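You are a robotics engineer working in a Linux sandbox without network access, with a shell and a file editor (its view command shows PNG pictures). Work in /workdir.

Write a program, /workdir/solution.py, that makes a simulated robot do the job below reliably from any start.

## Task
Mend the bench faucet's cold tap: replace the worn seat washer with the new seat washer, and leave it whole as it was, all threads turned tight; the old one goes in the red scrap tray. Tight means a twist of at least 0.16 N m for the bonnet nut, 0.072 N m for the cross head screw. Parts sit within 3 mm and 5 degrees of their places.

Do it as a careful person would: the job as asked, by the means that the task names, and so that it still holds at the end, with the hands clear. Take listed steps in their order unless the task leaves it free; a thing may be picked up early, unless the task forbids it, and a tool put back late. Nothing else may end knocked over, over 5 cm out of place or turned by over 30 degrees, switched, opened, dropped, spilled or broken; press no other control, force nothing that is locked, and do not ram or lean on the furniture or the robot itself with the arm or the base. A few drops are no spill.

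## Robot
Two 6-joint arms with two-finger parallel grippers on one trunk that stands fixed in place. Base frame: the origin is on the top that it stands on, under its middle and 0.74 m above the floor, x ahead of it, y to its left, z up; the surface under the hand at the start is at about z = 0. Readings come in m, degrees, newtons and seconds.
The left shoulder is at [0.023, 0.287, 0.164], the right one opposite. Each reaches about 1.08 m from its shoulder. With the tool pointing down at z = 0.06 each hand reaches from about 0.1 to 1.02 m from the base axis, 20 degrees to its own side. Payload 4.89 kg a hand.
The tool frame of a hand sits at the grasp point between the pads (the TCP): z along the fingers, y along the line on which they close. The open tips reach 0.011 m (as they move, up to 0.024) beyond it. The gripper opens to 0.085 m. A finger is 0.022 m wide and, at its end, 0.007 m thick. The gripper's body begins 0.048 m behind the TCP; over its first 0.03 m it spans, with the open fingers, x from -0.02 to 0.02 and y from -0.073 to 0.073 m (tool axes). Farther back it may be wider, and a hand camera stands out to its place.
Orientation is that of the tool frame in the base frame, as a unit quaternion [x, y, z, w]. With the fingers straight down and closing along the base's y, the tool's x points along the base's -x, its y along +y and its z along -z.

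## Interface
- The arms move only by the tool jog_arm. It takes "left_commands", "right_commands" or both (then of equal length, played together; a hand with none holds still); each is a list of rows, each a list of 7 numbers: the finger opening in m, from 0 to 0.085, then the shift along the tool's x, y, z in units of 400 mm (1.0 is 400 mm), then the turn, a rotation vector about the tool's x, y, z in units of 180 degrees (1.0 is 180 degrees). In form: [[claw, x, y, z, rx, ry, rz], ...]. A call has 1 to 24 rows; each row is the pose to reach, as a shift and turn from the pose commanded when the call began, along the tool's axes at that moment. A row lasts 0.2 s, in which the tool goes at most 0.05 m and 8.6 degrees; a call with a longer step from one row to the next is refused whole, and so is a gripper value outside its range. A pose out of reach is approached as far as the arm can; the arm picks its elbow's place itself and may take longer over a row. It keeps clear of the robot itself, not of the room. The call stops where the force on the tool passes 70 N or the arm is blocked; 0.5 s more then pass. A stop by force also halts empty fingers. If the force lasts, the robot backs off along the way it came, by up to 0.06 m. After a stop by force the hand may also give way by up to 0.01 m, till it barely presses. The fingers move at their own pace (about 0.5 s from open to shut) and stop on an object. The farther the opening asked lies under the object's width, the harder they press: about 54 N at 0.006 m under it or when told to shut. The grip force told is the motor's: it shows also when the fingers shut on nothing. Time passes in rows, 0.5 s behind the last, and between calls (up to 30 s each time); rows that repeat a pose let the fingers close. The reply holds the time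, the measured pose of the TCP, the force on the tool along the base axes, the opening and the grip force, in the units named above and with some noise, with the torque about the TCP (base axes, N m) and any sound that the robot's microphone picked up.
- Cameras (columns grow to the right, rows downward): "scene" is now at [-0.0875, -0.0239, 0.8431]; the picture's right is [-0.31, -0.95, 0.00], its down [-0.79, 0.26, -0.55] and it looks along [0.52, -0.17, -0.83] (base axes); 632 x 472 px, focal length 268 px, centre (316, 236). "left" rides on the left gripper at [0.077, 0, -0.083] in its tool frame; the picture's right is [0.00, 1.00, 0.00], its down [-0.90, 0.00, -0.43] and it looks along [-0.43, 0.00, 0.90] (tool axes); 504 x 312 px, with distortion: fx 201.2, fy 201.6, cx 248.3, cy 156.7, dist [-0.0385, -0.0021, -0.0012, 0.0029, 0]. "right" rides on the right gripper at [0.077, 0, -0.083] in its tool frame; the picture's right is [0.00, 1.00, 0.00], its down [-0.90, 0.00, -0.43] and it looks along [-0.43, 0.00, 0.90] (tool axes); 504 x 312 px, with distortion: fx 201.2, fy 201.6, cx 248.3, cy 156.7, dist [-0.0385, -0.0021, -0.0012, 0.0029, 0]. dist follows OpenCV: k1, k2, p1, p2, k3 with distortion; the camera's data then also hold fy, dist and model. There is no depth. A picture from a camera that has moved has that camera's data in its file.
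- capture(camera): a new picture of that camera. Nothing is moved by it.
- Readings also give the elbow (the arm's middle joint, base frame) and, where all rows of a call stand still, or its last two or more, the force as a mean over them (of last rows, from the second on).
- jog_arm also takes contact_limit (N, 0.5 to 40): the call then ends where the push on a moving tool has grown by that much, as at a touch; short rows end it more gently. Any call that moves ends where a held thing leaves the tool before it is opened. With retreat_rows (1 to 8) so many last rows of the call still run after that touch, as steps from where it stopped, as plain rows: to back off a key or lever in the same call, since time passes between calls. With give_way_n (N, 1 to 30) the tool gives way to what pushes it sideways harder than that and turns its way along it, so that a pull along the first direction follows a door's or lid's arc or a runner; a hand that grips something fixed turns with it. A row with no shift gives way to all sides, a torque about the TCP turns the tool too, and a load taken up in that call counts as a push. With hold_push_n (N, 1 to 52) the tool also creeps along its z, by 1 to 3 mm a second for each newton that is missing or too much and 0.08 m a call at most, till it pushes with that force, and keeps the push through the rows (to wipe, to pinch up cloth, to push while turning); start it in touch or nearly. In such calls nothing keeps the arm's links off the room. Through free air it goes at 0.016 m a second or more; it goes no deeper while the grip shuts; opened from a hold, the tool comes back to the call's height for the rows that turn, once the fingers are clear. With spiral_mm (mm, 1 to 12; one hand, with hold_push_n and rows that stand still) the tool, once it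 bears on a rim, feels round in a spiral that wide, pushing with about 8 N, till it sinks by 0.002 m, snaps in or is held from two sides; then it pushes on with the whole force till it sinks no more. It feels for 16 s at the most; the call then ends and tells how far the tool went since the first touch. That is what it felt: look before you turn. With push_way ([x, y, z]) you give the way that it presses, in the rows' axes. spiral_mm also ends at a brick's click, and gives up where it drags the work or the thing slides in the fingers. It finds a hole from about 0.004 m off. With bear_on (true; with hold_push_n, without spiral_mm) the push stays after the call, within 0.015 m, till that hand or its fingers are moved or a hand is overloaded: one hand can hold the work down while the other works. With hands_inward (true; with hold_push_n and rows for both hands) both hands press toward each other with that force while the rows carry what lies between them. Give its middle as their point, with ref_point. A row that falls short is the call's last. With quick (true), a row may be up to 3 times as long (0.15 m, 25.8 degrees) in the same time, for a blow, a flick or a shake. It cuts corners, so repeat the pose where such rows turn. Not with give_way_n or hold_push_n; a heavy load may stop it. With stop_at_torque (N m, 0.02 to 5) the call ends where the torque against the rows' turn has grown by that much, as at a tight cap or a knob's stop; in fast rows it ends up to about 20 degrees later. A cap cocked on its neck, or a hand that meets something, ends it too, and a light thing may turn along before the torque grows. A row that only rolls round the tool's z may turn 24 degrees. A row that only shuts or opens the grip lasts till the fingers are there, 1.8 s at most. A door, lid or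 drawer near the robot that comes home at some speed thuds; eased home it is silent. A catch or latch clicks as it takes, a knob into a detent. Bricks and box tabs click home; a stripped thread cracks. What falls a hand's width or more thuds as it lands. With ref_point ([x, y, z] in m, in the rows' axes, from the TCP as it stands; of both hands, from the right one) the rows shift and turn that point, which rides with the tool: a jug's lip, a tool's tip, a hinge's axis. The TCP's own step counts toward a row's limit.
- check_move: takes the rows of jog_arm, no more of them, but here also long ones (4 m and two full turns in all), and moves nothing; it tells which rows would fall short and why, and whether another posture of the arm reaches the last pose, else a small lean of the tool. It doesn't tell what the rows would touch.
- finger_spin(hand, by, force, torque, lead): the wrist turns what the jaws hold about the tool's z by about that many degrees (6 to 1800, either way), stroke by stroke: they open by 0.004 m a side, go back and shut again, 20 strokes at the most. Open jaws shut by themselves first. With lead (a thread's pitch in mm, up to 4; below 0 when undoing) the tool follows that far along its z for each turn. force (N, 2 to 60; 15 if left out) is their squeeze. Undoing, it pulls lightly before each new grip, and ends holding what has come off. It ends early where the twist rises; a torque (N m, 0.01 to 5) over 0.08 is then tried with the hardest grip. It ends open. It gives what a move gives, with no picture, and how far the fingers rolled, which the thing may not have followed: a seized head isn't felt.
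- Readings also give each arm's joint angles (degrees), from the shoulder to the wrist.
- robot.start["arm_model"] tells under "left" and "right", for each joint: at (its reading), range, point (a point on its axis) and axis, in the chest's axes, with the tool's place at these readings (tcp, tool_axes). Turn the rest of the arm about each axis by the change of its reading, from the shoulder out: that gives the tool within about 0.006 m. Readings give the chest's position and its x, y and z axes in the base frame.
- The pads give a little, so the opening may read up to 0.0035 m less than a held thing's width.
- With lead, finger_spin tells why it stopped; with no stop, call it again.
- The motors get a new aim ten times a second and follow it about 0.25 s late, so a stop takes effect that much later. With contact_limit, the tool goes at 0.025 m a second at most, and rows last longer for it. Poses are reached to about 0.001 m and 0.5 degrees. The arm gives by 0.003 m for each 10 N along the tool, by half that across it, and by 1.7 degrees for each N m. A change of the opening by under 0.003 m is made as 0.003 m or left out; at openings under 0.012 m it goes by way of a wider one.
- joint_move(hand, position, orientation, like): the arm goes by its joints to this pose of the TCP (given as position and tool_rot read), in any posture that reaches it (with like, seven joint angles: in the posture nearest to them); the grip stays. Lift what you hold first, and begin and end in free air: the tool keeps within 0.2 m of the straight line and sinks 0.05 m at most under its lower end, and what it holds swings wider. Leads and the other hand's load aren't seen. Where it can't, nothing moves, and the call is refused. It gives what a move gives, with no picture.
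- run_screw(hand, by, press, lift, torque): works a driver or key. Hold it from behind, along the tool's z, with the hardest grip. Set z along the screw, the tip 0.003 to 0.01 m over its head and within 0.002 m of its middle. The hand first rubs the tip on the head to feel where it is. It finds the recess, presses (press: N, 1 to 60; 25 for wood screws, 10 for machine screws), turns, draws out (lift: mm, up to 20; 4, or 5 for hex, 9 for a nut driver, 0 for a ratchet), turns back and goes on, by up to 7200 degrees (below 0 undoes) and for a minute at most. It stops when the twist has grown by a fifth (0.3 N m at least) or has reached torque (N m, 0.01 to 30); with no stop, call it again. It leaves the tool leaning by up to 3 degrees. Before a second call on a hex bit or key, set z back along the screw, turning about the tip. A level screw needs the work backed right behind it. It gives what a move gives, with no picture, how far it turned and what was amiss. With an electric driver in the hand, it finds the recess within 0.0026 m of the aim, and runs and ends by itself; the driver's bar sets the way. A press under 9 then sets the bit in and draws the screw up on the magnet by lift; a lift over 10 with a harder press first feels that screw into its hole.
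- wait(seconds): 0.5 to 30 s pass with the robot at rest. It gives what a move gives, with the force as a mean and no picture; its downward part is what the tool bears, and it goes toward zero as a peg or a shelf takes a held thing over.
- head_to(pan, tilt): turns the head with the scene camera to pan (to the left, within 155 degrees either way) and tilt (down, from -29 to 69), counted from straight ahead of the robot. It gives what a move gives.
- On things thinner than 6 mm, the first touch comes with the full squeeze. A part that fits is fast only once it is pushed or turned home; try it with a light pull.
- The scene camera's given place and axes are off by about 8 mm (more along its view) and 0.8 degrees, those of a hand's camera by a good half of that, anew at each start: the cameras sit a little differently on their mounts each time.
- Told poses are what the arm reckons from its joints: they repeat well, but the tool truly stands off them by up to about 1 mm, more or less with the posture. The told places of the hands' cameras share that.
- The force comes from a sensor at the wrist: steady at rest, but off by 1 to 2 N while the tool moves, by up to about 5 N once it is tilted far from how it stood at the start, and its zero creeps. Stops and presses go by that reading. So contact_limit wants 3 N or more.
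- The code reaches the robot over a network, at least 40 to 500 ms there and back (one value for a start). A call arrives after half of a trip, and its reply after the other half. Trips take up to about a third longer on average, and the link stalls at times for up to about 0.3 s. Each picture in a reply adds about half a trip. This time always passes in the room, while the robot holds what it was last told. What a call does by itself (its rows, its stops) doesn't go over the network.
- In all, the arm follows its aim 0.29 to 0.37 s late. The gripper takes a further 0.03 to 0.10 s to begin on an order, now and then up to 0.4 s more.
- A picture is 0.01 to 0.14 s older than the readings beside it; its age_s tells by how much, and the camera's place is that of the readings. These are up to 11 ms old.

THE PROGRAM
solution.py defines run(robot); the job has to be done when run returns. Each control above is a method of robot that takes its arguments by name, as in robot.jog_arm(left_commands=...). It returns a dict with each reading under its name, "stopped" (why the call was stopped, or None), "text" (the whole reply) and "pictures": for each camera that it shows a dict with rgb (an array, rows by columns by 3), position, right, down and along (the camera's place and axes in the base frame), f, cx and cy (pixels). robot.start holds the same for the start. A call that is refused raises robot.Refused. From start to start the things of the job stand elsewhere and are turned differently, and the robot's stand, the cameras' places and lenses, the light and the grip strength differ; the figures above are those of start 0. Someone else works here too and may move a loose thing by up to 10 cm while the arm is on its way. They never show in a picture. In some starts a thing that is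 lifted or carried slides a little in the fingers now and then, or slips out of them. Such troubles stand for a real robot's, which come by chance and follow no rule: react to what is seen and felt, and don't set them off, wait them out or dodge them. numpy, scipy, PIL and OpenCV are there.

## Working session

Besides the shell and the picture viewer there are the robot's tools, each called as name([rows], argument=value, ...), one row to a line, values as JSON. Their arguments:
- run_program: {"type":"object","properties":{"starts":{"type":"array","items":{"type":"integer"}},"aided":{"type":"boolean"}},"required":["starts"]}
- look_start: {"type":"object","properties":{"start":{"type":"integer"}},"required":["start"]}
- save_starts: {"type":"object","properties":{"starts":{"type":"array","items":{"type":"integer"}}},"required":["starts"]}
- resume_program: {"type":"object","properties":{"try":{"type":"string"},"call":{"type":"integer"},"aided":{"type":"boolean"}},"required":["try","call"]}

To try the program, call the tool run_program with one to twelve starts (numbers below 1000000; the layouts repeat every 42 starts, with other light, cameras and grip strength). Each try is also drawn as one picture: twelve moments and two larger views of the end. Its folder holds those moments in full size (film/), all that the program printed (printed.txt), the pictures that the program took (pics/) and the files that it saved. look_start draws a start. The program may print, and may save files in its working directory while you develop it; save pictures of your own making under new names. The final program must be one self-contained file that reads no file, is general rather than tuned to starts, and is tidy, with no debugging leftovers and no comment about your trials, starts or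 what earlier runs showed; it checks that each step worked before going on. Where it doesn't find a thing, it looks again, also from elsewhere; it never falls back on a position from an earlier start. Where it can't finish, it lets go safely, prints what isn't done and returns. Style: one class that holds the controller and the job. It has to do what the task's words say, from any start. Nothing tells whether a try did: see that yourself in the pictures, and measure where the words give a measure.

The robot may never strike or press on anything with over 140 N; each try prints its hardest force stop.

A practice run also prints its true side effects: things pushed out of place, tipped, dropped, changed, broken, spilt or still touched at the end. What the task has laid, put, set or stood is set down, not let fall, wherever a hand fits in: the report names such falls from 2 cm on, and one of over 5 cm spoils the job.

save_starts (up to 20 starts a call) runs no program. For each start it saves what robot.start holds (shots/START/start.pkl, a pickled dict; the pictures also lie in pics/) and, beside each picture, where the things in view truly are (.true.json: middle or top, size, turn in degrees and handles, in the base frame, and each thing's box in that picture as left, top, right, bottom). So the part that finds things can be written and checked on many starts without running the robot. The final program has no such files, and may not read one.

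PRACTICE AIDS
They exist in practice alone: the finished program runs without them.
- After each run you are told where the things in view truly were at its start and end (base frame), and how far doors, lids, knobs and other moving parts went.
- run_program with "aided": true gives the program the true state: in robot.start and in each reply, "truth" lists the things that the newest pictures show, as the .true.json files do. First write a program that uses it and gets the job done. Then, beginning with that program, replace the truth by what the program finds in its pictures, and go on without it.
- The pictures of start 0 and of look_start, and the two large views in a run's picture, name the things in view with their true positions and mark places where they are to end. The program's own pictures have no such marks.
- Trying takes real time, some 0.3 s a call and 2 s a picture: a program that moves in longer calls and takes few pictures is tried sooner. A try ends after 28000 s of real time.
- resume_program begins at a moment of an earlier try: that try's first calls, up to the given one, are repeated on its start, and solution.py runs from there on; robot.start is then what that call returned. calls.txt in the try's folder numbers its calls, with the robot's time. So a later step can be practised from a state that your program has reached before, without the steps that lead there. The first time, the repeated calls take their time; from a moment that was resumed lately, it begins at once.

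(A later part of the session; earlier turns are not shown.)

```bash
cd /workdir && sed -n 780,1200p core.py; cat dev.py build.py edit.py
```

```text
            self.settle(pose_at(self.driver, 0.19, yaw))
            if self.feel(pose_at(self.driver, DRIVER.foot + DRIVER.hang, yaw), force=5):
                for turn in (0, 20, -20):
                    self.turn_to(yaw + turn)
                    if not self.close_on(DRIVER) or self.reading("finger_gap") < DRIVER.width - 0.0003:
                        break
                    self.open_for(DRIVER)
            if self.held:
                break
            self.open_for(DRIVER)
            self.move(shifted(self.pose, up=0.08), step=0.02)
        else:
            raise RuntimeError("the screwdriver can't be gripped")
        gripped = self.measured_pose()
        self.driver_yaw = gripped[3]
        self.feel(shifted(gripped, up=0.05), force=10)
        self.move(shifted(gripped, up=0.11))
        hole = self.find_stand_hole(gripped)
        if hole is not None:
            self.driver = hole
        self.tip = np.array([(self.driver - gripped[:3]) @ frame(gripped)[:, 0], 0, DRIVER.hang])

    def tip_over(self, place, height, yaw):
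        """The upright pose that has the driver's tip at this place and height."""
        return np.r_[np.r_[place[:2], height] - frame((0, 0, 0, yaw, 0)) @ self.tip, yaw, 0]

    def return_driver(self):
        """Slides the driver back into its stand, turned as it was."""
        for shift in [np.zeros(3)] + [0.002 * unit(turn) for turn in range(0, 360, 60)]:
            self.travel(self.tip_over(self.driver, STAND_TOP + 0.07, self.driver_yaw))
            hole = self.find_stand_hole(self.driver)
            if hole is not None:
                self.driver = hole
            self.settle(self.tip_over(self.driver + shift, STAND_TOP + 0.006, self.driver_yaw))
            self.feel(self.tip_over(self.driver + shift, DRIVER.foot - 0.004, self.driver_yaw))
            if self.reading("position")[2] < DRIVER.foot + DRIVER.hang + 0.015:
                self.open_for(DRIVER)
                self.move(shifted(self.pose, up=0.07), step=0.02)
                return
        raise RuntimeError("the screwdriver doesn't go into its stand")

    def screw_stroke(self, start, turn, level, **options):
        """Sets the tip on the screw at a yaw and turns it. True if the tip has ended in the recess."""
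        self.settle(self.tip_over(self.tap, level + 0.006, start))
        self.follow(shifted(self.pose, up=-0.0085), step=0.003)
        rise = SCREW_PITCH * turn / 360
        self.roll(turn, up=rise, pivot=self.tip, **options)
        tip = self.reading("position") + self.measured_axes() @ self.tip
        engaged = tip[2] < level + rise + 0.0013
        if engaged:
            self.tip[:2] += 0.7 * ((self.tap - tip) * [1, 1, 0] @ self.measured_axes())[:2]
        return engaged

    def lift_tip(self, level, yaw):
        """Draws the tip out of the recess and winds the wrist back to a yaw."""
        self.follow(shifted(self.pose, up=level + 0.006 + self.tip[2] - self.pose[2]), step=0.005)
        self.roll(yaw - self.pose[3], pivot=self.tip)

    def screw_strokes(self, sense, level, **options):
        """Turns the screw stroke after stroke, feeling for the recess; gives its height after each."""
        start = self.heading(self.hand, self.tap) - sense * (WRIST_RANGE - 10)
        self.travel(self.tip_over(self.tap, FAUCET_TOP + 0.03, start))
        trials = [(0, 0), (1, 0), (-1, 0), (0, 1), (0, -1), (2, 0), (-2, 0), (1, 1), (-1, -1), (1, -1), (-1, 1)]
        misses, guess = 0, self.tip.copy()
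        for _ in range(30):
            if self.screw_stroke(start, 270 * sense, level, **options):
                level = self.reading("position")[2] - self.tip[2]
                misses, guess = 0, self.tip.copy()
                yield level
            else:
                misses += 1
                if misses == len(trials):
                    break
                self.tip = guess + 0.0015 * np.r_[trials[misses], 0]
            self.lift_tip(level, start)
        raise RuntimeError("the driver doesn't get hold of the screw")

    def twist(self):
        """Torque about the vertical; positive where the hand turns clockwise against something."""
        return self.reading("torque")[2]

    def wring(self, target, zero, step, pivot=None):
        """Turns on clockwise in small steps. True once the twist is reached, False at the wrist's end."""
        while self.twist() - zero < target:
            if self.pose[3] - step < self.heading(self.hand, self.tap) - WRIST_RANGE:
                return False
            self.roll(-step, pivot=pivot)
        return True

    # ----------------------------------------------------------------- the job

    def survey(self):
        """Looks the bench over with both hands and chooses the arm that has most room for the work."""
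        pictures = []
        for self.hand in sorted(SIDE, key=lambda hand: SIDE[hand] * self.reading("position", hand)[1]):
            self.move(np.array(LOOKOUT[self.hand], float))
        for self.hand in ("right", "left"):
            pictures.append(self.snap())

        def locate(find, what, hand):
            self.hand = hand
            sightings = map(find, pictures if hand == "right" else pictures[::-1])
            found = next((seen for seen in sightings if seen is not None), None)
            return self.search(find, what) if found is None else found

        self.note_taps(*locate(self.find_caps, "faucet", "right"))
        self.tray = locate(self.find_tray, "scrap tray", "right")
        self.driver = locate(self.find_driver, "screwdriver", "left")
        self.map_room(pictures)
        self.washer = locate(self.find_washer, "new washer", "left")
        view = self.plan_view(pictures[1], self.driver, BOARD_TOP, 0.3, 0.003)
        boards = [blob for blob in self.blobs(view, view["wood"], 0.15) if distance(blob.centre, self.driver) < 0.12]
        self.driver_yaw = boards[0].angle + 90 if boards else 0.0

        def merit(hand):
            places = np.linspace(self.tap[:2], self.driver[:2], 6)
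            poses = [pose_at(place, z, self.heading(hand, place)) for place in places for z in (0.2, 0.29)]
            at_tray = self.tray_pose(hand)
            return min(0.07, self.clearance(hand, poses).min()) - (0.035 if at_tray is None else at_tray[4] / 1500)

        self.hand = self.worker = max(SIDE, key=merit)
        first = self.plan_washer_grip()[0]
        self.hand = OTHER[first]
        self.use(first)

    def lay_washer_ready(self):
        self.take_washer()
        self.open_for(NEW_WASHER)
        self.washer = self.washer._replace(centre=np.r_[self.pose[:2], self.washer.centre[2]])
        self.move(shifted(self.pose, up=0.05), step=0.015)

    def find_axis(self):
        """Grips the handle from two sides, which centres the hand on it."""
        self.use(self.worker)
        square = self.yaws_at(self.tap, self.tap_yaw, 180)[0]
        for turn in (30, -30):
            self.grip_at_tap(HANDLE, square + turn)
            self.note_axis()
            self.open_for(HANDLE)
            self.move(shifted(self.pose, up=0.06), step=0.02)

    def take_off(self, part):
        self.grip_at_tap(part, self.yaws_at(self.tap, self.tap_yaw, 180)[0])
        if not self.pull_free(28):
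            raise RuntimeError(f"the {part.name} doesn't come off")
        self.park()

    def take_off_handle(self):
        """Undoes the screw, which stays in the handle, and lifts both off."""
        level = SCREW_TIGHT
        for _ in range(3):
            self.take_driver()
            levels = []
            for level in self.screw_strokes(1, level):
                levels.append(level)
                if level > SCREW_TIGHT + SCREW_TRAVEL - 0.0012 and len(levels) > 2 and level < levels[-3] + 0.0006:
                    break
            self.follow(shifted(self.pose, up=0.02), step=0.005)
            self.return_driver()
            self.grip_at_tap(HANDLE, self.yaws_at(self.tap, self.tap_yaw, 180)[0])
            if self.pull_free(22):
                return self.park()
            self.open_for(HANDLE)
        raise RuntimeError("the handle doesn't come off")

    def regrip_nut(self, yaw):
        height = self.reading("position")[2]
        self.open_for(NUT)
        self.turn_to(yaw)
        self.settle(pose_at(self.tap, height, yaw))
        if not self.close_on(NUT):
            raise RuntimeError("the bonnet nut is not on the tap")
        self.note_axis()

    def take_off_nut(self):
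        start = min(self.yaws_at(self.tap, self.tap_yaw + 90, 60))
        self.grip_at_tap(NUT, start)
        for _ in range(10):
            self.roll(240, up=NUT_PITCH * 240 / 360 + 0.0005)
            self.note_axis()
            if self.reading("position")[2] > NUT.foot + NUT.hang + 0.003 and self.pull_free(10):
                return self.park()
            self.regrip_nut(start)
        raise RuntimeError("the bonnet nut doesn't come off")

    def scrap_worn_washer(self):
        if self.tray_pose(self.worker) is None:
            self.use(OTHER[self.worker])
        self.grip_at_tap(WORN_WASHER, self.yaws_at(self.tap, self.tap_yaw, 180)[0])
        if not self.pull_free(15):
            raise RuntimeError("the worn washer doesn't come out")
        steady = False
        for _ in range(5):
            pose = self.tray_pose(self.hand)
            if pose is None:
                break
            if steady:
                self.set_down(pose)
                return
            self.travel(shifted(pose, up=0.18))
            before = self.tray.centre
            self.tray = self.find_tray(self.snap()) or self.search(self.find_tray, "scrap tray")
            steady = distance(before, self.tray.centre) < 0.02
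        raise RuntimeError("the scrap tray is out of reach")

    def tray_pose(self, hand):
        """The most upright pose that has a held washer on the tray's floor, well inside its rim."""
        inside = [self.tray.centre + along * unit(self.tray.angle) + across * unit(self.tray.angle + 90)
                  for along, across in ((0, 0), (0.025, 0), (-0.025, 0), (0, 0.015), (0, -0.015))]
        for lean in (0, 12, 24):
            for place in inside:
                height = 0.008 + FINGER_HALF_WIDTH * np.sin(np.radians(lean))
                poses = np.array([shifted(pose_at(place, height, yaw, lean), back=FINGER_REACH)
                                  for yaw in self.heading(hand, place) + np.arange(-140, 141, 20)])
                clearance = np.minimum(self.clearance(hand, poses), self.clearance(hand, poses + [0, 0, 0.18, 0, 0]))
                if clearance.max() > MARGIN:
                    return poses[np.argmax(np.minimum(clearance, 0.05) - abs(np.arange(15) - 7) * 1e-4)]
        return None

    def refit(self, part):
        self.use(self.worker)
        self.pick_up(part)
        self.move(shifted(self.pose, up=0.03), step=0.01)
        yaw = self.fitted_yaw.get(part, self.yaws_at(self.tap, self.tap_yaw, 180)[0])
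        clear = {CAP: 0.012, HANDLE: 0.048, CARTRIDGE: 0.014, NEW_WASHER: 0.01}[part]
        slack = {CAP: 0.0035, HANDLE: 0.002, CARTRIDGE: 0.003, NEW_WASHER: 0.002}[part]
        if not (self.lower_onto_tap(part, yaw, clear, slack) and self.press_home(part)):
            raise RuntimeError(f"the {part.name} doesn't go home")
        self.open_for(part)
        self.move(shifted(self.pose, up=0.06), step=0.015)

    def refit_nut(self):
        self.pick_up(NUT)
        self.move(shifted(self.pose, up=0.03), step=0.01)
        start = self.heading(self.hand, self.tap) + WRIST_RANGE - 10
        if not self.lower_onto_tap(NUT, start, 0.054, 0.009):
            raise RuntimeError("the bonnet nut doesn't go onto its thread")
        for _ in range(12):
            zero = self.twist()
            self.follow(shifted(self.pose, up=-0.0012), step=0.002)
            if not self.roll(-240, up=-NUT_PITCH * 240 / 360, stop_at_torque=0.2) or self.twist() - zero > 0.12:
                if self.wring(NUT_TWIST, zero, 8):
                    break
            self.note_axis()
            self.follow(self.measured_pose() * [1, 1, 1, 1, 0], step=0.002)
            self.regrip_nut(self.yaws_at(self.tap, self.pose[3], 60, near=start)[0])
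        else:
            raise RuntimeError("the bonnet nut doesn't get tight")
        if self.reading("position")[2] > NUT.foot + NUT.hang + 0.002:
            raise RuntimeError("the bonnet nut has jammed before it was down")
        self.follow(self.measured_pose() * [1, 1, 1, 1, 0], step=0.002)
        self.open_for(NUT)
        self.move(shifted(self.pose, up=0.06), step=0.015)

    def tighten_screw(self):
        self.take_driver()
        zero = self.twist()
        for level in self.screw_strokes(-1, SCREW_TIGHT + SCREW_TRAVEL + 0.0005, stop_at_torque=0.1):
            if level < SCREW_TIGHT + 0.0015 and (self.readings["stopped"] or self.twist() - zero > 0.06):
                self.follow(np.r_[self.pose[:2], level + self.tip[2] - 0.003, self.pose[3:]], step=0.003)
                if self.wring(SCREW_TWIST, zero, 12, pivot=self.tip):
                    break
        self.follow(shifted(self.measured_pose() * [1, 1, 1, 1, 0], up=0.02), step=0.005)
        self.return_driver()

    def clear_hand(self):
        self.open_wide()
        self.travel(np.array(LOOKOUT[self.hand], float))

    def let_go_safely(self):
        """Puts down whatever is still held and lifts the hand clear."""
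        try:
            if self.held is DRIVER:
                self.return_driver()
            elif self.held and self.pull_free(8):
                self.park()
            self.held = None
            self.set_fingers(min(OPEN, self.reading("finger_gap") + 0.012))
            self.feel(shifted(self.pose, up=max(0.0, 0.21 - self.pose[2])), force=10)
        except (RuntimeError, self.robot.Refused) as trouble:
            print("Could not clear the hand:", trouble)

    def work(self):
        try:
            while self.todo:
                _, step, arguments = self.todo[0]
                getattr(self, step)(*arguments)
                self.todo.pop(0)
            print("The cold tap has its new washer and is whole again.")
        except (RuntimeError, self.robot.Refused) as trouble:
            print(f"Stopped: {trouble}. Not done: {'; '.join(step[0] for step in self.todo)}.")
            self.let_go_safely()


def run(robot):
    FaucetMender(robot).work()


# ======================================================================= dev harness
import pickle, os, traceback, time as _time
RESUME = @RESUME@


class Spy:
    """Logs every call and what the truth shows."""
    def __init__(s, robot):
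        s.robot, s.start, s.Refused = robot, robot.start, robot.Refused
        s.n, s.job, s.true, s.inhand = 0, None, {}, None
        s.log = open("x_log.txt", "w")
        s.watch(robot.start)
    def say(s, *a):
        print(*a); print(*a, file=s.log, flush=True)
    def watch(s, reply):
        j = s.job
        for o in reply.get("truth") or []:
            if "centre" not in o: continue
            c = np.array(o["centre"]); old = s.true.get(o["name"]); s.true[o["name"]] = o
            if j is None or f"{j.hand}_position" not in reply and old is None: continue
            r = reply if f"{j.hand}_position" in reply else j.readings
            R = Rotation.from_quat(r[f"{j.hand}_tool_rot"]).as_matrix()
            rel = R.T @ (c - r[f"{j.hand}_position"])
            near = np.hypot(*rel[:2]) < 0.016 and 0 < rel[2] < 0.115
            if old is not None and not near and (np.linalg.norm(c - old["centre"]) > 0.0035 or abs(o.get("tilt", 0) - old.get("tilt", 0)) > 10):
                if o["name"] in ("bench faucet", "faucet parts board", "red scrap tray", "red shop towel", "faucet leaflet") or np.linalg.norm(c - old["centre"]) > 0.008:
                    print("   ~moved", s.n, o["name"], old["centre"], "->", o["centre"], "yaw", old.get("yaw"), o.get("yaw"), "tilt", o.get("tilt"), file=s.log, flush=True)
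            if near and j.held and j.held.name.split()[-1] in o["name"] and (j.held.name[:3] in o["name"] or "washer" not in o["name"]):
                now = (o["name"], rel, o.get("tilt"))
                if s.inhand is None or s.inhand[0] != now[0] or np.linalg.norm(s.inhand[1] - rel) > 0.0019 or abs(s.inhand[2] - now[2]) > 2:
                    print("   ~held", s.n, o["name"], (rel * 1000).round(1), "tilt", o.get("tilt"), "(SLID)" if s.inhand and s.inhand[0] == now[0] else "", file=s.log, flush=True)
                    s.inhand = now
        if j is not None and not j.held: s.inhand = None
    def __getattr__(s, name):
        f = getattr(s.robot, name)
        def call(**k):
            reply = f(**k); s.n += 1
            j = s.job; h = j.hand
            who = "<".join(x.name for x in traceback.extract_stack()[:-1][::-1] if x.name not in ("jog", "follow", "work", "run", "<module>") and not x.name.startswith(("_run", "run_", "<")))
            if f"{h}_position" in reply:
                old = j.readings; j.readings = reply; p = j.measured_pose(); j.readings = old
                print("%3d %6.1f %s %7.1f %7.1f %6.1f %6.1f %5.1f F %5.1f %5.1f %5.1f Tz %5.2f g %4.1f %2.0fN %s %s %s" % (s.n, reply["time_s"], h[0], *(p[:3] * 1000), *p[3:], *reply[h + "_force"], reply[h + "_torque"][2], reply[h + "_finger_gap"] * 1000, reply[h + "_gripper_force"], who[:60], reply.get("heard") or "", "STOP" if reply["stopped"] else ""), file=s.log, flush=True)
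                st = reply["stopped"] or ""
                if st and "changed by as much" not in st and "torque" not in st: s.say("   !!", s.n, st[:200])
                if "out of reach" in reply["text"]: s.say("   !!", s.n, [l for l in reply["text"].split("\n") if "out of reach" in l][0][:200])
            else:
                print("%3d %s %s" % (s.n, name, who[:60]), file=s.log, flush=True)
            s.watch(reply)
            return reply
        return call


def run(robot):
    np.set_printoptions(suppress=True, precision=4, linewidth=150)
    spy = Spy(robot)
    job = FaucetMender(spy)
    if RESUME:
        saved = pickle.load(open(RESUME, "rb")); spy.n = saved.pop("n"); spy.true = saved.pop("true")
        parts = {p.name: p for p in globals().values() if isinstance(p, Part)}
        for k in ("parked", "fitted_yaw"): saved[k] = {parts[n]: v for n, v in saved[k].items()}
        for k in ("washer", "tray"): saved[k] = saved[k] and Blob(*saved[k])
        saved["held"] = parts.get(saved["held"]); saved["todo"] = job.todo[-saved["todo"]:]
        job.__dict__.update(saved); job.resync()
    spy.job = job

    class Todo(list):
        def pop(t, i):
            done = list.pop(t, i)
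            T = lambda n: np.array(spy.true[n]["centre"]) if n in spy.true else np.full(3, np.nan)
            note = ""
            if done[1] in ("survey", "find_axis", "take_off_nut", "refit_nut"):
                note = "worker %s tap-true %s" % (job.worker, ((job.tap - T("fluted cold handle" if done[1] in ("survey", "find_axis") else "cold stem cartridge"))[:2] * 1000).round(1))
            if done[1] in ("take_off_handle", "tighten_screw"): note = "tip %s" % (job.tip * 1000).round(1)
            spy.say("== call %d t %.0f done: %s %s" % (spy.n, job.readings["time_s"], done[0], note))
            d = {k: v for k, v in job.__dict__.items() if k not in ("robot", "readings")}
            for k in ("parked", "fitted_yaw"): d[k] = {p.name: v for p, v in d[k].items()}
            for k in ("washer", "tray"): d[k] = d[k] and tuple(d[k])
            d.update(held=job.held and job.held.name, todo=len(t), n=spy.n, true=spy.true)
            pickle.dump(d, open("x_ck%d.pkl" % spy.n, "wb"))
    job.todo = Todo(job.todo)
    @HOOK@
    job.work()
import sys
core=open('core.py').read()
if len(sys.argv)>1 and sys.argv[1]=='final': open('solution.py','w').write(core)
else:
    res=repr('/workdir/'+sys.argv[1]) if len(sys.argv)>1 and sys.argv[1]!='-' else 'None'
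    hook=open(sys.argv[2]).read().strip().replace('\n','\n    ') if len(sys.argv)>2 else 'pass'
    open('solution.py','w').write(core+open('dev.py').read().replace('@RESUME@',res).replace('@HOOK@',hook))
import re
def swap(name,new,path='core.py'):
    "replace a method (with its decorator) by new text"
    s=open(path).read()
    m=re.search(r'^(    @staticmethod\n)?    def %s\(.*?(?=^    (?:def |@|# ---)|^def |\Z)'%name,s,re.S|re.M)
    assert m,name
    tail='\n\n' if s[m.end():].startswith('def ') else '\n'
    open(path,'w').write(s[:m.start()]+(new.strip('\n')+'\n'+tail if new.strip() else '')+s[m.end():])
def rep(a,b,path='core.py',n=1):
    s=open(path).read(); assert s.count(a)>=1 and (n==0 or s.count(a)==n),(s.count(a),a)
    open(path,'w').write(s.replace(a,b))
```

```bash
cd /workdir && python build.py && python -c "import solution" && ls runs | tail -3
```

```text
027_start39
027_start40
027_start41
```

run_program(starts=[4,2,0,30], aided=true)

```text
start 4: the program ran to its end; ended at 234 s after 142 calls; force stops 0; side effects: none; picture: runs/028_start4/film.png
truly, at the start (base frame, m): bench faucet middle [0.301, 0.018, 0.077], turned -114.0 degrees; new seat washer middle [0.24, 0.387, 0.015], turned 81.0 degrees; fluted cold handle middle [0.308, -0.04, 0.116], turned -114.0 degrees; blue button cap middle [0.308, -0.04, 0.144], turned -114.0 degrees; scrap top [0.31, -0.283, 0.004], turned -103.0 degrees; faucet leaflet middle [0.616, 0.075, 0.133], turned -90.0 degrees; short cross screwdriver middle [0.376, 0.357, 0.086], turned -80.0 degrees; red scrap tray middle [0.31, -0.283, 0.011], turned -103.0 degrees
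truly, at the end (base frame, m): bench faucet middle [0.301, 0.018, 0.077], turned -114.0 degrees; new seat washer middle [0.43, -0.09, 0.006], turned 51.0 degrees; fluted cold handle middle [0.308, -0.04, 0.116], turned -114.0 degrees; blue button cap middle [0.308, -0.04, 0.144], turned -114.0 degrees; scrap top [0.31, -0.283, 0.004], turned -103.0 degrees; faucet leaflet middle [0.616, 0.075, 0.133], turned -90.0 degrees; red scrap tray middle [0.31, -0.283, 0.011], turned -103.0 degrees; red shop towel middle [0.323, -0.524, 0.018], its own corners [[0.279, -0.515, 0.001], [0.243, -0.582, 0.015], [0.361, -0.673, 0.003], [0.341, -0.397, 0.001]], 33% lying open
== call 23 t 28 done: survey the bench worker left tap-true [-1.8  1.4]
Stopped: the new washer can't be stood upright. Not done: lay the new washer ready; find the cold tap's axis; take off the cap; undo the screw and take off the handle; take off the bonnet nut; pull the cartridge; put the worn washer in the scrap tray; fit the new washer; fit the cartridge; fit and tighten the bonnet nut; fit the handle; tighten the screw; fit the cap; clear the hand.

start 2: the program ran to its end; ended at 220 s after 147 calls; force stops 0; side effects: none; picture: runs/028_start2/film.png
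truly, at the start (base frame, m): bench faucet middle [0.28, -0.101, 0.077], turned -89.0 degrees; fluted cold handle middle [0.31, -0.152, 0.116], turned -89.0 degrees; blue button cap middle [0.31, -0.152, 0.144], turned -89.0 degrees; scrap top [0.329, -0.403, 0.004], turned -112.0 degrees; faucet leaflet middle [0.621, -0.181, 0.133], turned -88.0 degrees; short cross screwdriver middle [0.352, 0.21, 0.086], turned -99.0 degrees; red shop towel middle [0.323, -0.674, 0.018], its own corners [[0.279, -0.665, 0.001], [0.243, -0.732, 0.015], [0.362, -0.822, 0.003], [0.341, -0.547, 0.001]], 33% lying open; red scrap tray middle [0.329, -0.403, 0.011], turned -112.0 degrees
truly, at the end (base frame, m): bench faucet middle [0.28, -0.101, 0.077], turned -89.0 degrees; new seat washer middle [0.272, 0.081, 0.006], turned -123.0 degrees; fluted cold handle middle [0.31, -0.152, 0.116], turned -89.0 degrees; blue button cap middle [0.31, -0.152, 0.144], turned -89.0 degrees; scrap top [0.329, -0.403, 0.004], turned -112.0 degrees; short cross screwdriver middle [0.352, 0.21, 0.086], turned -99.0 degrees; faucet parts board middle [0.294, 0.239, 0.03], turned -99.0 degrees; faucet leaflet middle [0.621, -0.181, 0.133], turned -88.0 degrees
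== call 23 t 30 done: survey the bench worker right tap-true [-1.2  0.1]
Stopped: the new washer can't be gripped. Not done: lay the new washer ready; find the cold tap's axis; take off the cap; undo the screw and take off the handle; take off the bonnet nut; pull the cartridge; put the worn washer in the scrap tray; fit the new washer; fit the cartridge; fit and tighten the bonnet nut; fit the handle; tighten the screw; fit the cap; clear the hand.

start 0: the program ran to its end; ended at 211 s after 140 calls; force stops 0; side effects: none; picture: runs/028_start0/film.png
truly, at the start (base frame, m): bench faucet middle [0.255, 0.044, 0.077], turned -82.0 degrees; fluted cold handle middle [0.291, -0.002, 0.116], turned -82.0 degrees; blue button cap middle [0.291, -0.002, 0.144], turned -82.0 degrees; scrap top [0.316, -0.243, 0.004], turned -65.0 degrees; faucet leaflet middle [0.616, -0.011, 0.133], turned -86.0 degrees; short cross screwdriver middle [0.389, 0.34, 0.086], turned -87.0 degrees; red scrap tray middle [0.316, -0.243, 0.011], turned -65.0 degrees; faucet parts board middle [0.327, 0.357, 0.03], turned -87.0 degrees
truly, at the end (base frame, m): bench faucet middle [0.255, 0.044, 0.077], turned -82.0 degrees; new seat washer middle [0.196, 0.218, 0.007], turned 3.0 degrees; fluted cold handle middle [0.291, -0.002, 0.116], turned -82.0 degrees; blue button cap middle [0.291, -0.002, 0.144], turned -82.0 degrees; scrap top [0.316, -0.243, 0.004], turned -65.0 degrees; faucet parts board middle [0.327, 0.357, 0.03], turned -87.0 degrees; red shop towel middle [0.323, -0.524, 0.018], its own corners [[0.279, -0.515, 0.001], [0.243, -0.582, 0.015], [0.361, -0.673, 0.003], [0.341, -0.397, 0.001]], 33% lying open
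== call 23 t 28 done: survey the bench worker left tap-true [ 0.1 -0.2]
   !! 30 left hand out of reach, approached as far as the arm can: row 7 (row 7: the arm would meet the robot's body; short by 0.004 m and 0.0 degrees)
   !! 40 left hand out of reach, approached as far as the arm can: row 7 (row 7: the arm would meet the robot's body; short by 0.004 m and 0.0 degrees)
   !! 48 left hand out of reach, approached as far as the arm can: row 7 (row 7: the arm would meet the robot's body; short by 0.004 m and 0.0 degrees)
   !! 58 left hand out of reach, approached as far as the arm can: row 7 (row 7: the arm would meet the robot's body; short by 0.003 m and 0.0 degrees)
   !! 66 left hand out of reach, approached as far as the arm can: row 7 (row 7: the arm would meet the robot's body; short by 0.004 m and 0.0 degrees)
   !! 76 left hand out of reach, approached as far as the arm can: row 7 (row 7: the arm would meet the robot's body; short by 0.005 m and 0.0 degrees)
   !! 86 left hand out of reach, approached as far as the arm can: row 7 (row 7: the arm would meet the robot's body; short by 0.005 m and 0.0 degrees)
   !! 94 left hand out of reach, approached as far as the arm can: row 7 (row 7: the arm would meet the robot's body; short by 0.003 m and 0.0 degrees)
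   !! 104 left hand out of reach, approached as far as the arm can: row 7 (row 7: the arm would meet the robot's body; short by 0.006 m and 0.0 degrees)
   !! 114 left hand out of reach, approached as far as the arm can: row 7 (row 7: the arm would meet the robot's body; short by 0.004 m and 0.0 degrees)
   !! 124 left hand out of reach, approached as far as the arm can: row 7 (row 7: the arm would meet the robot's body; short by 0.004 m and 0.0 degrees)
   !! 134 left hand out of reach, approached as far as the arm can: row 7 (row 7: the arm would meet the robot's body; short by 0.004 m and 0.0 degrees)
Stopped: the new washer can't be gripped. Not done: lay the new washer ready; find the cold tap's axis; take off the cap; undo the screw and take off the handle; take off the bonnet nut; pull the cartridge; put the worn washer in the scrap tray; fit the new washer; fit the cartridge; fit and tighten the bonnet nut; fit the handle; tighten the screw; fit the cap; clear the hand.

start 30: the program ran to its end; ended at 210 s after 122 calls; force stops 0; side effects: bf index is still touched; picture: runs/028_start30/film.png
truly, at the start (base frame, m): bench faucet middle [0.31, -0.191, 0.077], turned -91.0 degrees; fluted cold handle middle [0.339, -0.242, 0.116], turned -91.0 degrees; blue button cap middle [0.339, -0.242, 0.144], turned -91.0 degrees; scrap top [0.3, -0.419, 0.004], turned -106.0 degrees; short cross screwdriver middle [0.32, 0.122, 0.086], turned -88.0 degrees; faucet leaflet middle [0.573, -0.146, 0.133], turned -87.0 degrees
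truly, at the end (base frame, m): bench faucet middle [0.31, -0.191, 0.077], turned -91.0 degrees; new seat washer middle [0.422, -0.381, 0.006], turned 11.0 degrees; fluted cold handle middle [0.338, -0.242, 0.116], turned -91.0 degrees; blue button cap middle [0.141, -0.19, 0.013], turned -107.0 degrees; scrap top [0.3, -0.419, 0.004], turned -106.0 degrees; red scrap tray middle [0.3, -0.419, 0.011], turned -106.0 degrees; faucet parts board middle [0.258, 0.139, 0.03], turned -88.0 degrees; short cross screwdriver middle [0.32, 0.122, 0.086], turned -88.0 degrees; faucet leaflet middle [0.573, -0.146, 0.133], turned -87.0 degrees
== call 20 t 28 done: survey the bench worker right tap-true [-0.7  0. ]
== call 76 t 129 done: lay the new washer ready 
== call 100 t 168 done: find the cold tap's axis worker right tap-true [-0.3  0.2]
   !! 117 right hand out of reach, approached as far as the arm can: row 7 (row 7: the arm would meet the robot's body; short by 0.006 m and 0.0 degrees)
Stopped: the blue cap met nothing to stand on. Not done: take off the cap; undo the screw and take off the handle; take off the bonnet nut; pull the cartridge; put the worn washer in the scrap tray; fit the new washer; fit the cartridge; fit and tighten the bonnet nut; fit the handle; tighten the screw; fit the cap; clear the hand.
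   !! 122 right hand out of reach, approached as far as the arm can: row 6 (row 6: the arm would meet the robot's body; short by 0.004 m and 0.0 degrees)
Could not clear the hand: the blue cap met nothing to stand on
```

```bash
cd /workdir && cut -c1-170 runs/028_start4/x_log.txt | sed -n 1,80p; echo; cut -c1-170 runs/028_start2/x_log.txt | sed -n 22,75p
```

```text
  1    1.9 l   339.0   249.7  399.6    0.2  12.1 F   0.5  -1.1   1.0 Tz -0.02 g 85.2  0N move<survey  
  2    3.5 r   339.9  -250.1  400.5    0.2  12.1 F   0.6  -0.6  -0.4 Tz -0.04 g 85.2  0N move<survey  
  3 capture snap<survey
  4 capture snap<survey
  5    6.0 r   339.9  -250.0  399.7    0.2  12.2 F   0.5  -0.7  -0.5 Tz -0.03 g 85.2  0N move<travel<use<survey  
  6    9.2 r   396.7  -721.0  402.3  -45.4  -0.4 F   0.1   0.0   0.0 Tz  0.00 g 85.2  0N move<use<survey  
  7   10.3 l   340.5   250.2  400.7   -0.3  11.9 F  -0.1  -0.8   0.5 Tz -0.01 g 85.2  0N move<use<survey  
  8   12.8 l   308.3   -40.1  319.7  -23.7   0.2 F   0.1   0.2  -0.1 Tz  0.02 g 85.2  0N move<travel<calibrate_camera<use<survey  
  9 capture snap<calibrate_camera<use<survey
 10   15.6 l   308.1   -40.3  319.4 -203.7  -0.2 F   0.0   0.2  -0.1 Tz  0.01 g 85.2  0N roll<turn_to<travel<calibrate_camera<use<survey  
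 11   16.7 l   307.9   -40.4  320.5 -203.5  -0.2 F   0.4   0.1  -0.4 Tz  0.01 g 85.2  0N move<travel<calibrate_camera<use<survey  
 12 capture snap<calibrate_camera<use<survey
 13   18.4 l   307.8   -41.2  229.8 -204.1   0.4 F  -0.3  -0.2   0.3 Tz  0.00 g 85.2  0N move<travel<calibrate_camera<use<survey  
 14 capture snap<calibrate_camera<use<survey
 15   20.4 l   307.7   -41.1  229.9 -113.9   0.1 F  -0.2  -0.1   0.2 Tz  0.01 g 85.2  0N roll<turn_to<travel<calibrate_camera<use<survey  
 16   21.5 l   307.8   -40.1  229.8 -113.9   0.0 F   0.0   0.1  -0.2 Tz  0.00 g 85.2  0N move<travel<calibrate_camera<use<survey  
 17 capture snap<calibrate_camera<use<survey
 18   23.5 l   307.6   -40.2  229.7  -23.8  -0.1 F  -0.8   0.1  -0.4 Tz  0.00 g 85.2  0N roll<turn_to<travel<calibrate_camera<use<survey  
 19   24.6 l   307.6   -40.2  229.7  -23.8  -0.1 F  -0.4   0.2  -0.2 Tz  0.00 g 85.2  0N move<travel<calibrate_camera<use<survey  
 20 capture snap<calibrate_camera<use<survey
 21   26.6 l   307.1   -41.0  230.4   66.5   0.2 F   0.1  -0.2  -0.5 Tz -0.01 g 85.2  0N roll<turn_to<travel<calibrate_camera<use<survey  
 22   27.7 l   307.2   -39.9  229.6   66.4   0.2 F   0.2   0.0  -0.1 Tz -0.01 g 85.2  0N move<travel<calibrate_camera<use<survey  
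 23 capture snap<calibrate_camera<use<survey
== call 23 t 28 done: survey the bench worker left tap-true [-1.8  1.4]
 24   31.5 l   252.5   365.6  210.6  119.8 -25.1 F  -0.7  -0.4   1.2 Tz -0.03 g 85.2  0N move<travel<grip_washer<take_washer<lay_washer_ready  
 25   33.0 l   250.1   365.7   93.3  119.8 -25.1 F  -1.0  -0.5   1.3 Tz -0.03 g 85.2  0N move<travel<grip_washer<take_washer<lay_washer_ready  
 26 capture snap<grip_washer<take_washer<lay_washer_ready
 27   35.6 l   250.0   365.7   93.3  119.8 -25.1 F  -0.7  -0.6   1.3 Tz -0.03 g 29.5  0N set_fingers<open_for<grip_washer<take_washer<lay_washer_read  
 28   36.7 l   242.6   382.2   63.3  120.4 -25.0 F  -1.0  -0.5   1.8 Tz -0.03 g 29.5  0N move<settle<grip_washer<take_washer<lay_washer_ready  
 29   37.7 l   243.8   383.2   63.1  119.8 -24.7 F  -0.9  -0.4   1.5 Tz -0.03 g 29.5  0N move<settle<grip_washer<take_washer<lay_washer_ready  
 30   38.8 l   242.4   383.2   63.0  119.8 -25.4 F  -0.4  -0.2   1.4 Tz  0.00 g 29.5  0N move<settle<grip_washer<take_washer<lay_washer_ready  
 31   41.1 l   242.9   382.5   38.7  120.3 -24.8 F  -0.8  -0.7   1.6 Tz -0.04 g 29.5  0N feel<grip_washer<take_washer<lay_washer_ready  
 32   42.7 l   242.9   382.5   38.6  120.3 -24.8 F  -0.9  -0.3   1.7 Tz -0.03 g 12.5 22N set_fingers<close_on<grip_washer<take_washer<lay_washer_read  
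 33   44.2 l   242.6   382.1   69.1  120.3 -24.9 F  -0.4  -1.2   1.4 Tz -0.03 g 12.5 21N move<shift_washer<take_washer<lay_washer_ready  
   ~held 33 new seat washer [ 5.1 -0.3 24.2] tilt 0 
 34   46.2 l   241.7   383.0  212.9  120.2 -24.7 F  -0.9  -0.8   1.1 Tz -0.06 g 12.5 21N move<travel<set_down<shift_washer<take_washer<lay_washer_rea  
 35   49.7 l   430.2   -95.3  213.2   90.3 -25.1 F  -1.4   0.3   0.4 Tz -0.06 g 12.5 21N move<travel<set_down<shift_washer<take_washer<lay_washer_rea  
 36   51.4 l   430.7   -96.6   55.8   90.5 -24.7 F  -0.9   0.0   0.9 Tz -0.04 g 12.5 22N move<travel<set_down<shift_washer<take_washer<lay_washer_rea  
 37   53.8 l   430.3   -95.6   29.6   89.9 -24.7 F  -1.8   0.0   1.6 Tz -0.06 g 12.5 22N feel<set_down<shift_washer<take_washer<lay_washer_ready  STOP
 38   55.5 l   430.3   -95.5   29.5   89.9 -24.7 F  -1.3   0.3   0.7 Tz -0.06 g 29.3  0N set_fingers<open_for<set_down<shift_washer<take_washer<lay_w  
 39   57.1 l   430.4   -95.5   79.8   90.0 -24.7 F  -1.8   0.4   0.6 Tz -0.11 g 29.3  0N move<set_down<shift_washer<take_washer<lay_washer_ready  
 40   59.8 l   430.5   -96.3  209.5   89.9 -24.7 F  -2.1  -0.8   0.6 Tz -0.13 g 85.2  0N move<travel<grip_washer<take_washer<lay_washer_ready  
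 41   61.6 l   430.1   -89.9  209.9  120.1   0.0 F   0.3  -0.4   0.0 Tz  0.00 g 85.2  0N move<travel<grip_washer<take_washer<lay_washer_ready  
 42   63.3 l   430.5   -90.0   86.7  120.0   0.0 F  -0.2   0.2  -0.1 Tz  0.01 g 85.2  0N move<travel<grip_washer<take_washer<lay_washer_ready  
 43 capture snap<grip_washer<take_washer<lay_washer_ready
 44   66.3 l   430.5   -90.0   86.8  120.0   0.0 F   0.0  -0.2  -0.2 Tz  0.02 g 28.8  0N set_fingers<open_for<grip_washer<take_washer<lay_washer_read  
 45   67.4 l   432.6   -92.7   60.8  120.0   0.0 F   0.0  -0.2   0.1 Tz  0.01 g 28.8  0N move<settle<grip_washer<take_washer<lay_washer_ready  
 46   68.5 l   431.6   -93.6   60.8  120.0  -0.2 F   0.4  -0.2   0.1 Tz  0.03 g 28.8  0N move<settle<grip_washer<take_washer<lay_washer_ready  
 47   69.5 l   432.7   -92.7   60.9  120.0  -0.1 F  -0.3   0.0  -0.3 Tz  0.03 g 28.8  0N move<settle<grip_washer<take_washer<lay_washer_ready  
 48   71.8 l   432.3   -93.2   36.1  120.0   0.3 F  -0.3  -0.1  -0.1 Tz  0.02 g 28.8  0N feel<grip_washer<take_washer<lay_washer_ready  
 49   73.5 l   432.3   -93.2   36.1  120.0   0.3 F  -0.5  -0.3  -0.1 Tz  0.01 g  7.7  0N set_fingers<close_on<grip_washer<take_washer<lay_washer_read  
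 50   75.2 l   432.3   -93.2   36.1  120.0   0.3 F  -0.3  -0.4   0.3 Tz  0.02 g 28.8  0N set_fingers<open_for<grip_washer<take_washer<lay_washer_read  
 51   76.2 l   431.9   -92.8   66.3  120.0  -0.1 F  -0.4  -0.2  -0.3 Tz -0.01 g 28.8  0N move<grip_washer<take_washer<lay_washer_ready  
 52   78.8 l   432.7   -92.8   95.5  120.0  -0.1 F  -0.5   0.1  -1.0 Tz  0.02 g 85.2  0N move<travel<grip_washer<take_washer<lay_washer_ready  
 53 capture snap<grip_washer<take_washer<lay_washer_ready
 54   81.8 l   432.8   -92.8   95.5  120.0  -0.1 F  -0.2  -0.3  -1.0 Tz  0.03 g 29.5  0N set_fingers<open_for<grip_washer<take_washer<lay_washer_read  
 55   82.9 l   431.6   -93.3   61.3  120.0  -0.1 F  -0.1  -0.3  -0.4 Tz  0.03 g 29.5  0N move<settle<grip_washer<take_washer<lay_washer_ready  
 56   84.0 l   432.6   -93.1   61.4  120.0  -0.1 F   0.0   0.0  -0.4 Tz  0.04 g 29.5  0N move<settle<grip_washer<take_washer<lay_washer_ready  
 57   85.0 l   432.5   -93.1   60.5  120.0   0.3 F  -0.2   0.0   0.0 Tz  0.03 g 29.5  0N move<settle<grip_washer<take_washer<lay_washer_ready  
 58   87.3 l   432.6   -93.3   36.2  120.0  -0.1 F  -0.3  -0.4   0.0 Tz  0.04 g 29.5  0N feel<grip_washer<take_washer<lay_washer_ready  
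 59   89.0 l   432.5   -93.3   36.2  120.0  -0.1 F  -0.4  -0.1  -0.1 Tz  0.02 g  6.7  0N set_fingers<close_on<grip_washer<take_washer<lay_washer_read  
 60   90.6 l   432.5   -93.3   36.1  120.0  -0.1 F  -0.5  -0.5  -0.2 Tz  0.01 g 28.8  0N set_fingers<open_for<grip_washer<take_washer<lay_washer_read  
 61   91.7 l   432.2   -93.1   65.8  120.0  -0.1 F  -0.3   0.1  -0.5 Tz -0.01 g 28.8  0N move<grip_washer<take_washer<lay_washer_ready  
 62   93.8 l   433.5   -93.0   95.8  120.0   0.3 F   0.2   0.0  -0.3 Tz -0.01 g 84.7  0N move<travel<grip_washer<take_washer<lay_washer_ready  
 63 capture snap<grip_washer<take_washer<lay_washer_ready
 64   97.3 l   432.9   -93.6  210.1  120.0  -0.1 F  -0.1  -0.4  -0.6 Tz  0.00 g 84.7  0N move<travel<grip_washer<take_washer<lay_washer_ready  
 65   98.7 l   434.9  -100.7  209.4  110.0 -15.0 F  -1.0   0.1   0.8 Tz -0.01 g 84.7  0N move<travel<grip_washer<take_washer<lay_washer_ready  
 66  100.4 l   434.3  -100.9   86.5  109.9 -14.9 F  -0.8  -0.2   1.1 Tz -0.02 g 84.7  0N move<travel<grip_washer<take_washer<lay_washer_ready  
 67 capture snap<grip_washer<take_washer<lay_washer_ready
 68  102.3 l   434.3  -100.6  209.9  110.0 -15.0 F  -0.7   0.3   0.3 Tz  0.01 g 84.7  0N move<travel<search<grip_washer<take_washer<lay_washer_ready  
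 69  106.2 l   340.5   250.4  398.2    0.1  12.0 F   0.2  -0.7   0.1 Tz -0.02 g 84.7  0N move<travel<search<grip_washer<take_washer<lay_washer_ready  
 70 capture snap<search<grip_washer<take_washer<lay_washer_ready
 71  111.5 l   442.8   -91.1  209.5   -0.3  14.9 F   0.5  -0.5   0.3 Tz  0.00 g 84.7  0N move<travel<grip_washer<take_washer<lay_washer_ready  
 72  113.1 l   444.0   -91.8   86.9   -0.2  14.9 F   0.2  -0.7   0.4 Tz  0.00 g 84.7  0N move<travel<grip_washer<take_washer<lay_washer_ready  
 73 capture snap<grip_washer<take_washer<lay_washer_ready
 74  116.1 l   443.9   -91.8   86.9    0.3  14.9 F   0.3  -0.4   0.2 Tz  0.03 g 28.8  0N set_fingers<open_for<grip_washer<take_washer<lay_washer_read  
 75  117.2 l   432.7   -89.2   53.9   -0.3  14.9 F   0.8  -1.1   0.8 Tz -0.01 g 28.8  0N move<settle<grip_washer<take_washer<lay_washer_ready  
 76  119.5 l   432.7   -89.1   29.3    0.3  14.9 F   0.5  -0.6   0.4 Tz  0.00 g 28.8  0N feel<grip_washer<take_washer<lay_washer_ready  
 77  121.1 l   432.6   -89.1   29.2    0.3  14.9 F   0.9  -0.6   0.4 Tz  0.00 g 12.5 21N set_fingers<close_on<grip_washer<take_washer<lay_washer_read  
 78  122.8 l   433.0   -89.3   58.9    0.3  14.9 F   0.5  -1.0   0.3 Tz -0.04 g 12.5 21N move<shift_washer<take_washer<lay_washer_ready  

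 22   30.2 r   306.1  -155.4  229.9  180.8   0.0 F  -0.5  -0.6  -0.2 Tz  0.02 g 85.1  0N move<travel<calibrate_camera<use<survey  
 23 capture snap<calibrate_camera<use<survey
== call 23 t 30 done: survey the bench worker right tap-true [-1.2  0.1]
 24   33.4 r   263.7    79.0  208.6  130.2   0.3 F  -0.4  -0.2  -0.2 Tz  0.02 g 85.1  0N move<travel<grip_washer<take_washer<lay_washer_ready  
 25   35.0 r   264.5    80.1   87.4  129.8  -0.0 F  -0.5   0.1   0.1 Tz  0.02 g 85.1  0N move<travel<grip_washer<take_washer<lay_washer_ready  
 26 capture snap<grip_washer<take_washer<lay_washer_ready
 27   37.8 r   264.5    80.1   87.5  129.8  -0.0 F  -0.5   0.2  -0.1 Tz  0.03 g 29.6  0N set_fingers<open_for<grip_washer<take_washer<lay_washer_read  
 28   38.8 r   274.7    78.1   60.6  130.3   0.0 F  -0.4  -0.7   0.4 Tz  0.01 g 29.6  0N move<settle<grip_washer<take_washer<lay_washer_ready  
 29   39.9 r   274.6    78.1   61.8  129.8   0.1 F  -0.7  -0.6  -0.2 Tz  0.01 g 29.6  0N move<settle<grip_washer<take_washer<lay_washer_ready  
 30   41.0 r   274.6    78.2   60.5  129.8  -0.4 F  -0.4  -0.4  -0.1 Tz  0.01 g 29.6  0N move<settle<grip_washer<take_washer<lay_washer_ready  
 31   43.3 r   275.1    78.4   35.5  130.3   0.0 F   0.1  -0.4   0.0 Tz  0.00 g 29.6  0N feel<grip_washer<take_washer<lay_washer_ready  
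 32   44.9 r   275.1    78.4   35.5  130.3   0.0 F   0.0  -0.4   0.0 Tz -0.01 g  7.0  0N set_fingers<close_on<grip_washer<take_washer<lay_washer_read  
 33   46.6 r   275.1    78.5   35.5  130.3   0.0 F   0.0  -0.3  -0.2 Tz  0.00 g 29.2  0N set_fingers<open_for<grip_washer<take_washer<lay_washer_read  
 34   47.7 r   274.8    78.0   66.8  129.8   0.0 F  -0.1   0.1  -0.6 Tz  0.01 g 29.2  0N move<grip_washer<take_washer<lay_washer_ready  
 35   49.5 r   274.9    78.3   95.7  129.8   0.0 F  -0.3  -0.4  -0.9 Tz  0.00 g 85.1  0N move<travel<grip_washer<take_washer<lay_washer_ready  
 36 capture snap<grip_washer<take_washer<lay_washer_ready
 37   52.2 r   274.9    78.4   95.6  129.8   0.1 F  -0.4  -0.2  -0.8 Tz  0.00 g 29.2  0N set_fingers<open_for<grip_washer<take_washer<lay_washer_read  
 38   53.3 r   274.8    78.3   61.1  130.3   0.1 F   0.1  -0.4   0.1 Tz  0.01 g 29.2  0N move<settle<grip_washer<take_washer<lay_washer_ready  
 39   54.3 r   275.8    78.1   61.0  129.8   0.0 F   0.1  -0.2  -0.2 Tz  0.03 g 29.2  0N move<settle<grip_washer<take_washer<lay_washer_ready  
 40   55.4 r   274.6    78.5   61.0  129.8   0.1 F  -0.5  -0.2  -0.5 Tz  0.02 g 29.2  0N move<settle<grip_washer<take_washer<lay_washer_ready  
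 41   57.7 r   275.2    78.0   35.9  130.3   0.2 F  -0.4   0.0   0.1 Tz  0.03 g 29.2  0N feel<grip_washer<take_washer<lay_washer_ready  
 42   59.4 r   275.2    78.0   35.9  130.3   0.2 F  -0.4  -0.1   0.0 Tz  0.02 g  6.3  0N set_fingers<close_on<grip_washer<take_washer<lay_washer_read  
 43   61.0 r   275.2    78.0   35.9  130.3   0.2 F  -0.5   0.1   0.2 Tz  0.03 g 29.2  0N set_fingers<open_for<grip_washer<take_washer<lay_washer_read  
 44   62.1 r   275.3    78.1   66.6  129.8  -0.5 F   0.0  -0.4  -0.6 Tz  0.02 g 29.2  0N move<grip_washer<take_washer<lay_washer_ready  
 45   64.4 r   275.4    78.2   95.2  129.8   0.2 F  -0.3   0.3  -0.7 Tz -0.01 g 85.1  0N move<travel<grip_washer<take_washer<lay_washer_ready  
 46 capture snap<grip_washer<take_washer<lay_washer_ready
 47   67.1 r   275.4    78.2   95.2  129.8   0.2 F  -0.4  -0.2  -0.7 Tz -0.01 g 29.2  0N set_fingers<open_for<grip_washer<take_washer<lay_washer_read  
 48   68.2 r   276.0    77.2   61.3  130.3  -0.0 F  -0.5  -0.2  -0.3 Tz  0.04 g 29.2  0N move<settle<grip_washer<take_washer<lay_washer_ready  
 49   69.3 r   275.9    77.1   61.4  129.8   0.2 F  -0.1  -0.3   0.0 Tz  0.01 g 29.2  0N move<settle<grip_washer<take_washer<lay_washer_ready  
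 50   70.4 r   275.0    78.6   60.4  129.8   0.2 F   0.0  -1.0  -0.3 Tz  0.00 g 29.2  0N move<settle<grip_washer<take_washer<lay_washer_ready  
 51   72.6 r   276.0    77.7   36.6  130.4  -0.4 F  -0.2  -0.1  -0.1 Tz  0.03 g 29.2  0N feel<grip_washer<take_washer<lay_washer_ready  
 52   74.3 r   276.0    77.6   36.6  130.4  -0.4 F   0.1  -0.3  -0.3 Tz  0.02 g  6.7  0N set_fingers<close_on<grip_washer<take_washer<lay_washer_read  
 53   76.0 r   276.0    77.7   36.6  130.4  -0.4 F   0.0  -0.1  -0.5 Tz  0.03 g 28.9  0N set_fingers<open_for<grip_washer<take_washer<lay_washer_read  
 54   77.1 r   275.6    77.1   65.4  129.8   0.2 F  -0.1  -0.2  -0.4 Tz  0.01 g 28.9  0N move<grip_washer<take_washer<lay_washer_ready  
 55   79.4 r   275.8    78.3   96.3  129.8  -0.0 F  -0.3  -0.2  -0.5 Tz  0.01 g 85.1  0N move<travel<grip_washer<take_washer<lay_washer_ready  
 56 capture snap<grip_washer<take_washer<lay_washer_ready
 57   82.1 r   275.8    78.3   96.3  129.8  -0.0 F  -0.1  -0.4  -0.7 Tz  0.00 g 29.6  0N set_fingers<open_for<grip_washer<take_washer<lay_washer_read  
 58   83.2 r   276.3    78.0   61.1  130.3   0.0 F  -0.1  -0.4  -0.6 Tz  0.04 g 29.6  0N move<settle<grip_washer<take_washer<lay_washer_ready  
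 59   84.2 r   275.0    78.1   61.2  129.8  -0.4 F   0.0  -0.4  -0.1 Tz  0.02 g 29.6  0N move<settle<grip_washer<take_washer<lay_washer_ready  
 60   85.3 r   274.9    78.2   61.2  129.8   0.1 F   0.2  -0.4  -0.2 Tz  0.03 g 29.6  0N move<settle<grip_washer<take_washer<lay_washer_ready  
 61   87.6 r   275.3    77.1   35.4  130.3  -0.0 F  -0.1  -1.0  -0.2 Tz  0.04 g 29.6  0N feel<grip_washer<take_washer<lay_washer_ready  
 62   89.3 r   275.3    77.1   35.3  130.3  -0.0 F  -0.4  -0.9  -0.3 Tz  0.04 g  7.0  0N set_fingers<close_on<grip_washer<take_washer<lay_washer_read  
 63   91.0 r   276.3    76.8   35.3  130.3  -0.0 F  -0.2  -0.6  -0.1 Tz  0.02 g 29.2  0N set_fingers<open_for<grip_washer<take_washer<lay_washer_read  
 64   92.0 r   274.3    77.8   66.0  129.8   0.4 F   0.4   0.0  -0.6 Tz  0.00 g 29.2  0N move<grip_washer<take_washer<lay_washer_ready  
 65   94.3 r   275.9    78.0   96.3  129.8  -0.2 F  -0.2  -0.3  -0.5 Tz  0.02 g 85.1  0N move<travel<grip_washer<take_washer<lay_washer_ready  
 66 capture snap<grip_washer<take_washer<lay_washer_ready
 67   97.0 r   275.9    78.0   96.3  129.8  -0.2 F   0.0  -0.1  -0.5 Tz  0.02 g 29.2  0N set_fingers<open_for<grip_washer<take_washer<lay_washer_read  
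 68   98.1 r   275.7    77.8   60.6  130.3   0.1 F  -0.3  -0.6  -0.1 Tz  0.03 g 29.2  0N move<settle<grip_washer<take_washer<lay_washer_ready  
 69   99.2 r   275.0    78.9   61.3  129.8  -0.2 F   0.0  -0.6  -0.8 Tz  0.02 g 29.2  0N move<settle<grip_washer<take_washer<lay_washer_ready  
 70  100.2 r   275.6    77.7   61.7  129.8  -0.2 F  -0.3  -1.0  -0.5 Tz  0.03 g 29.2  0N move<settle<grip_washer<take_washer<lay_washer_ready  
 71  102.5 r   275.6    77.6   35.2  130.4   0.1 F   0.3  -0.8  -0.1 Tz  0.04 g 29.2  0N feel<grip_washer<take_washer<lay_washer_ready  
 72  104.2 r   275.7    77.7   35.4  130.4   0.1 F   0.3  -0.7   1.0 Tz  0.00 g  6.3  1N set_fingers<close_on<grip_washer<take_washer<lay_washer_read  
 73  105.9 r   275.6    77.7   35.4  130.4   0.1 F  -0.2  -0.6   0.1 Tz  0.00 g 29.2  0N set_fingers<open_for<grip_washer<take_washer<lay_washer_read  
 74  106.9 r   275.4    78.2   65.8  129.8   0.3 F  -0.1  -0.6  -0.3 Tz  0.02 g 29.6  0N move<grip_washer<take_washer<lay_washer_ready  
```

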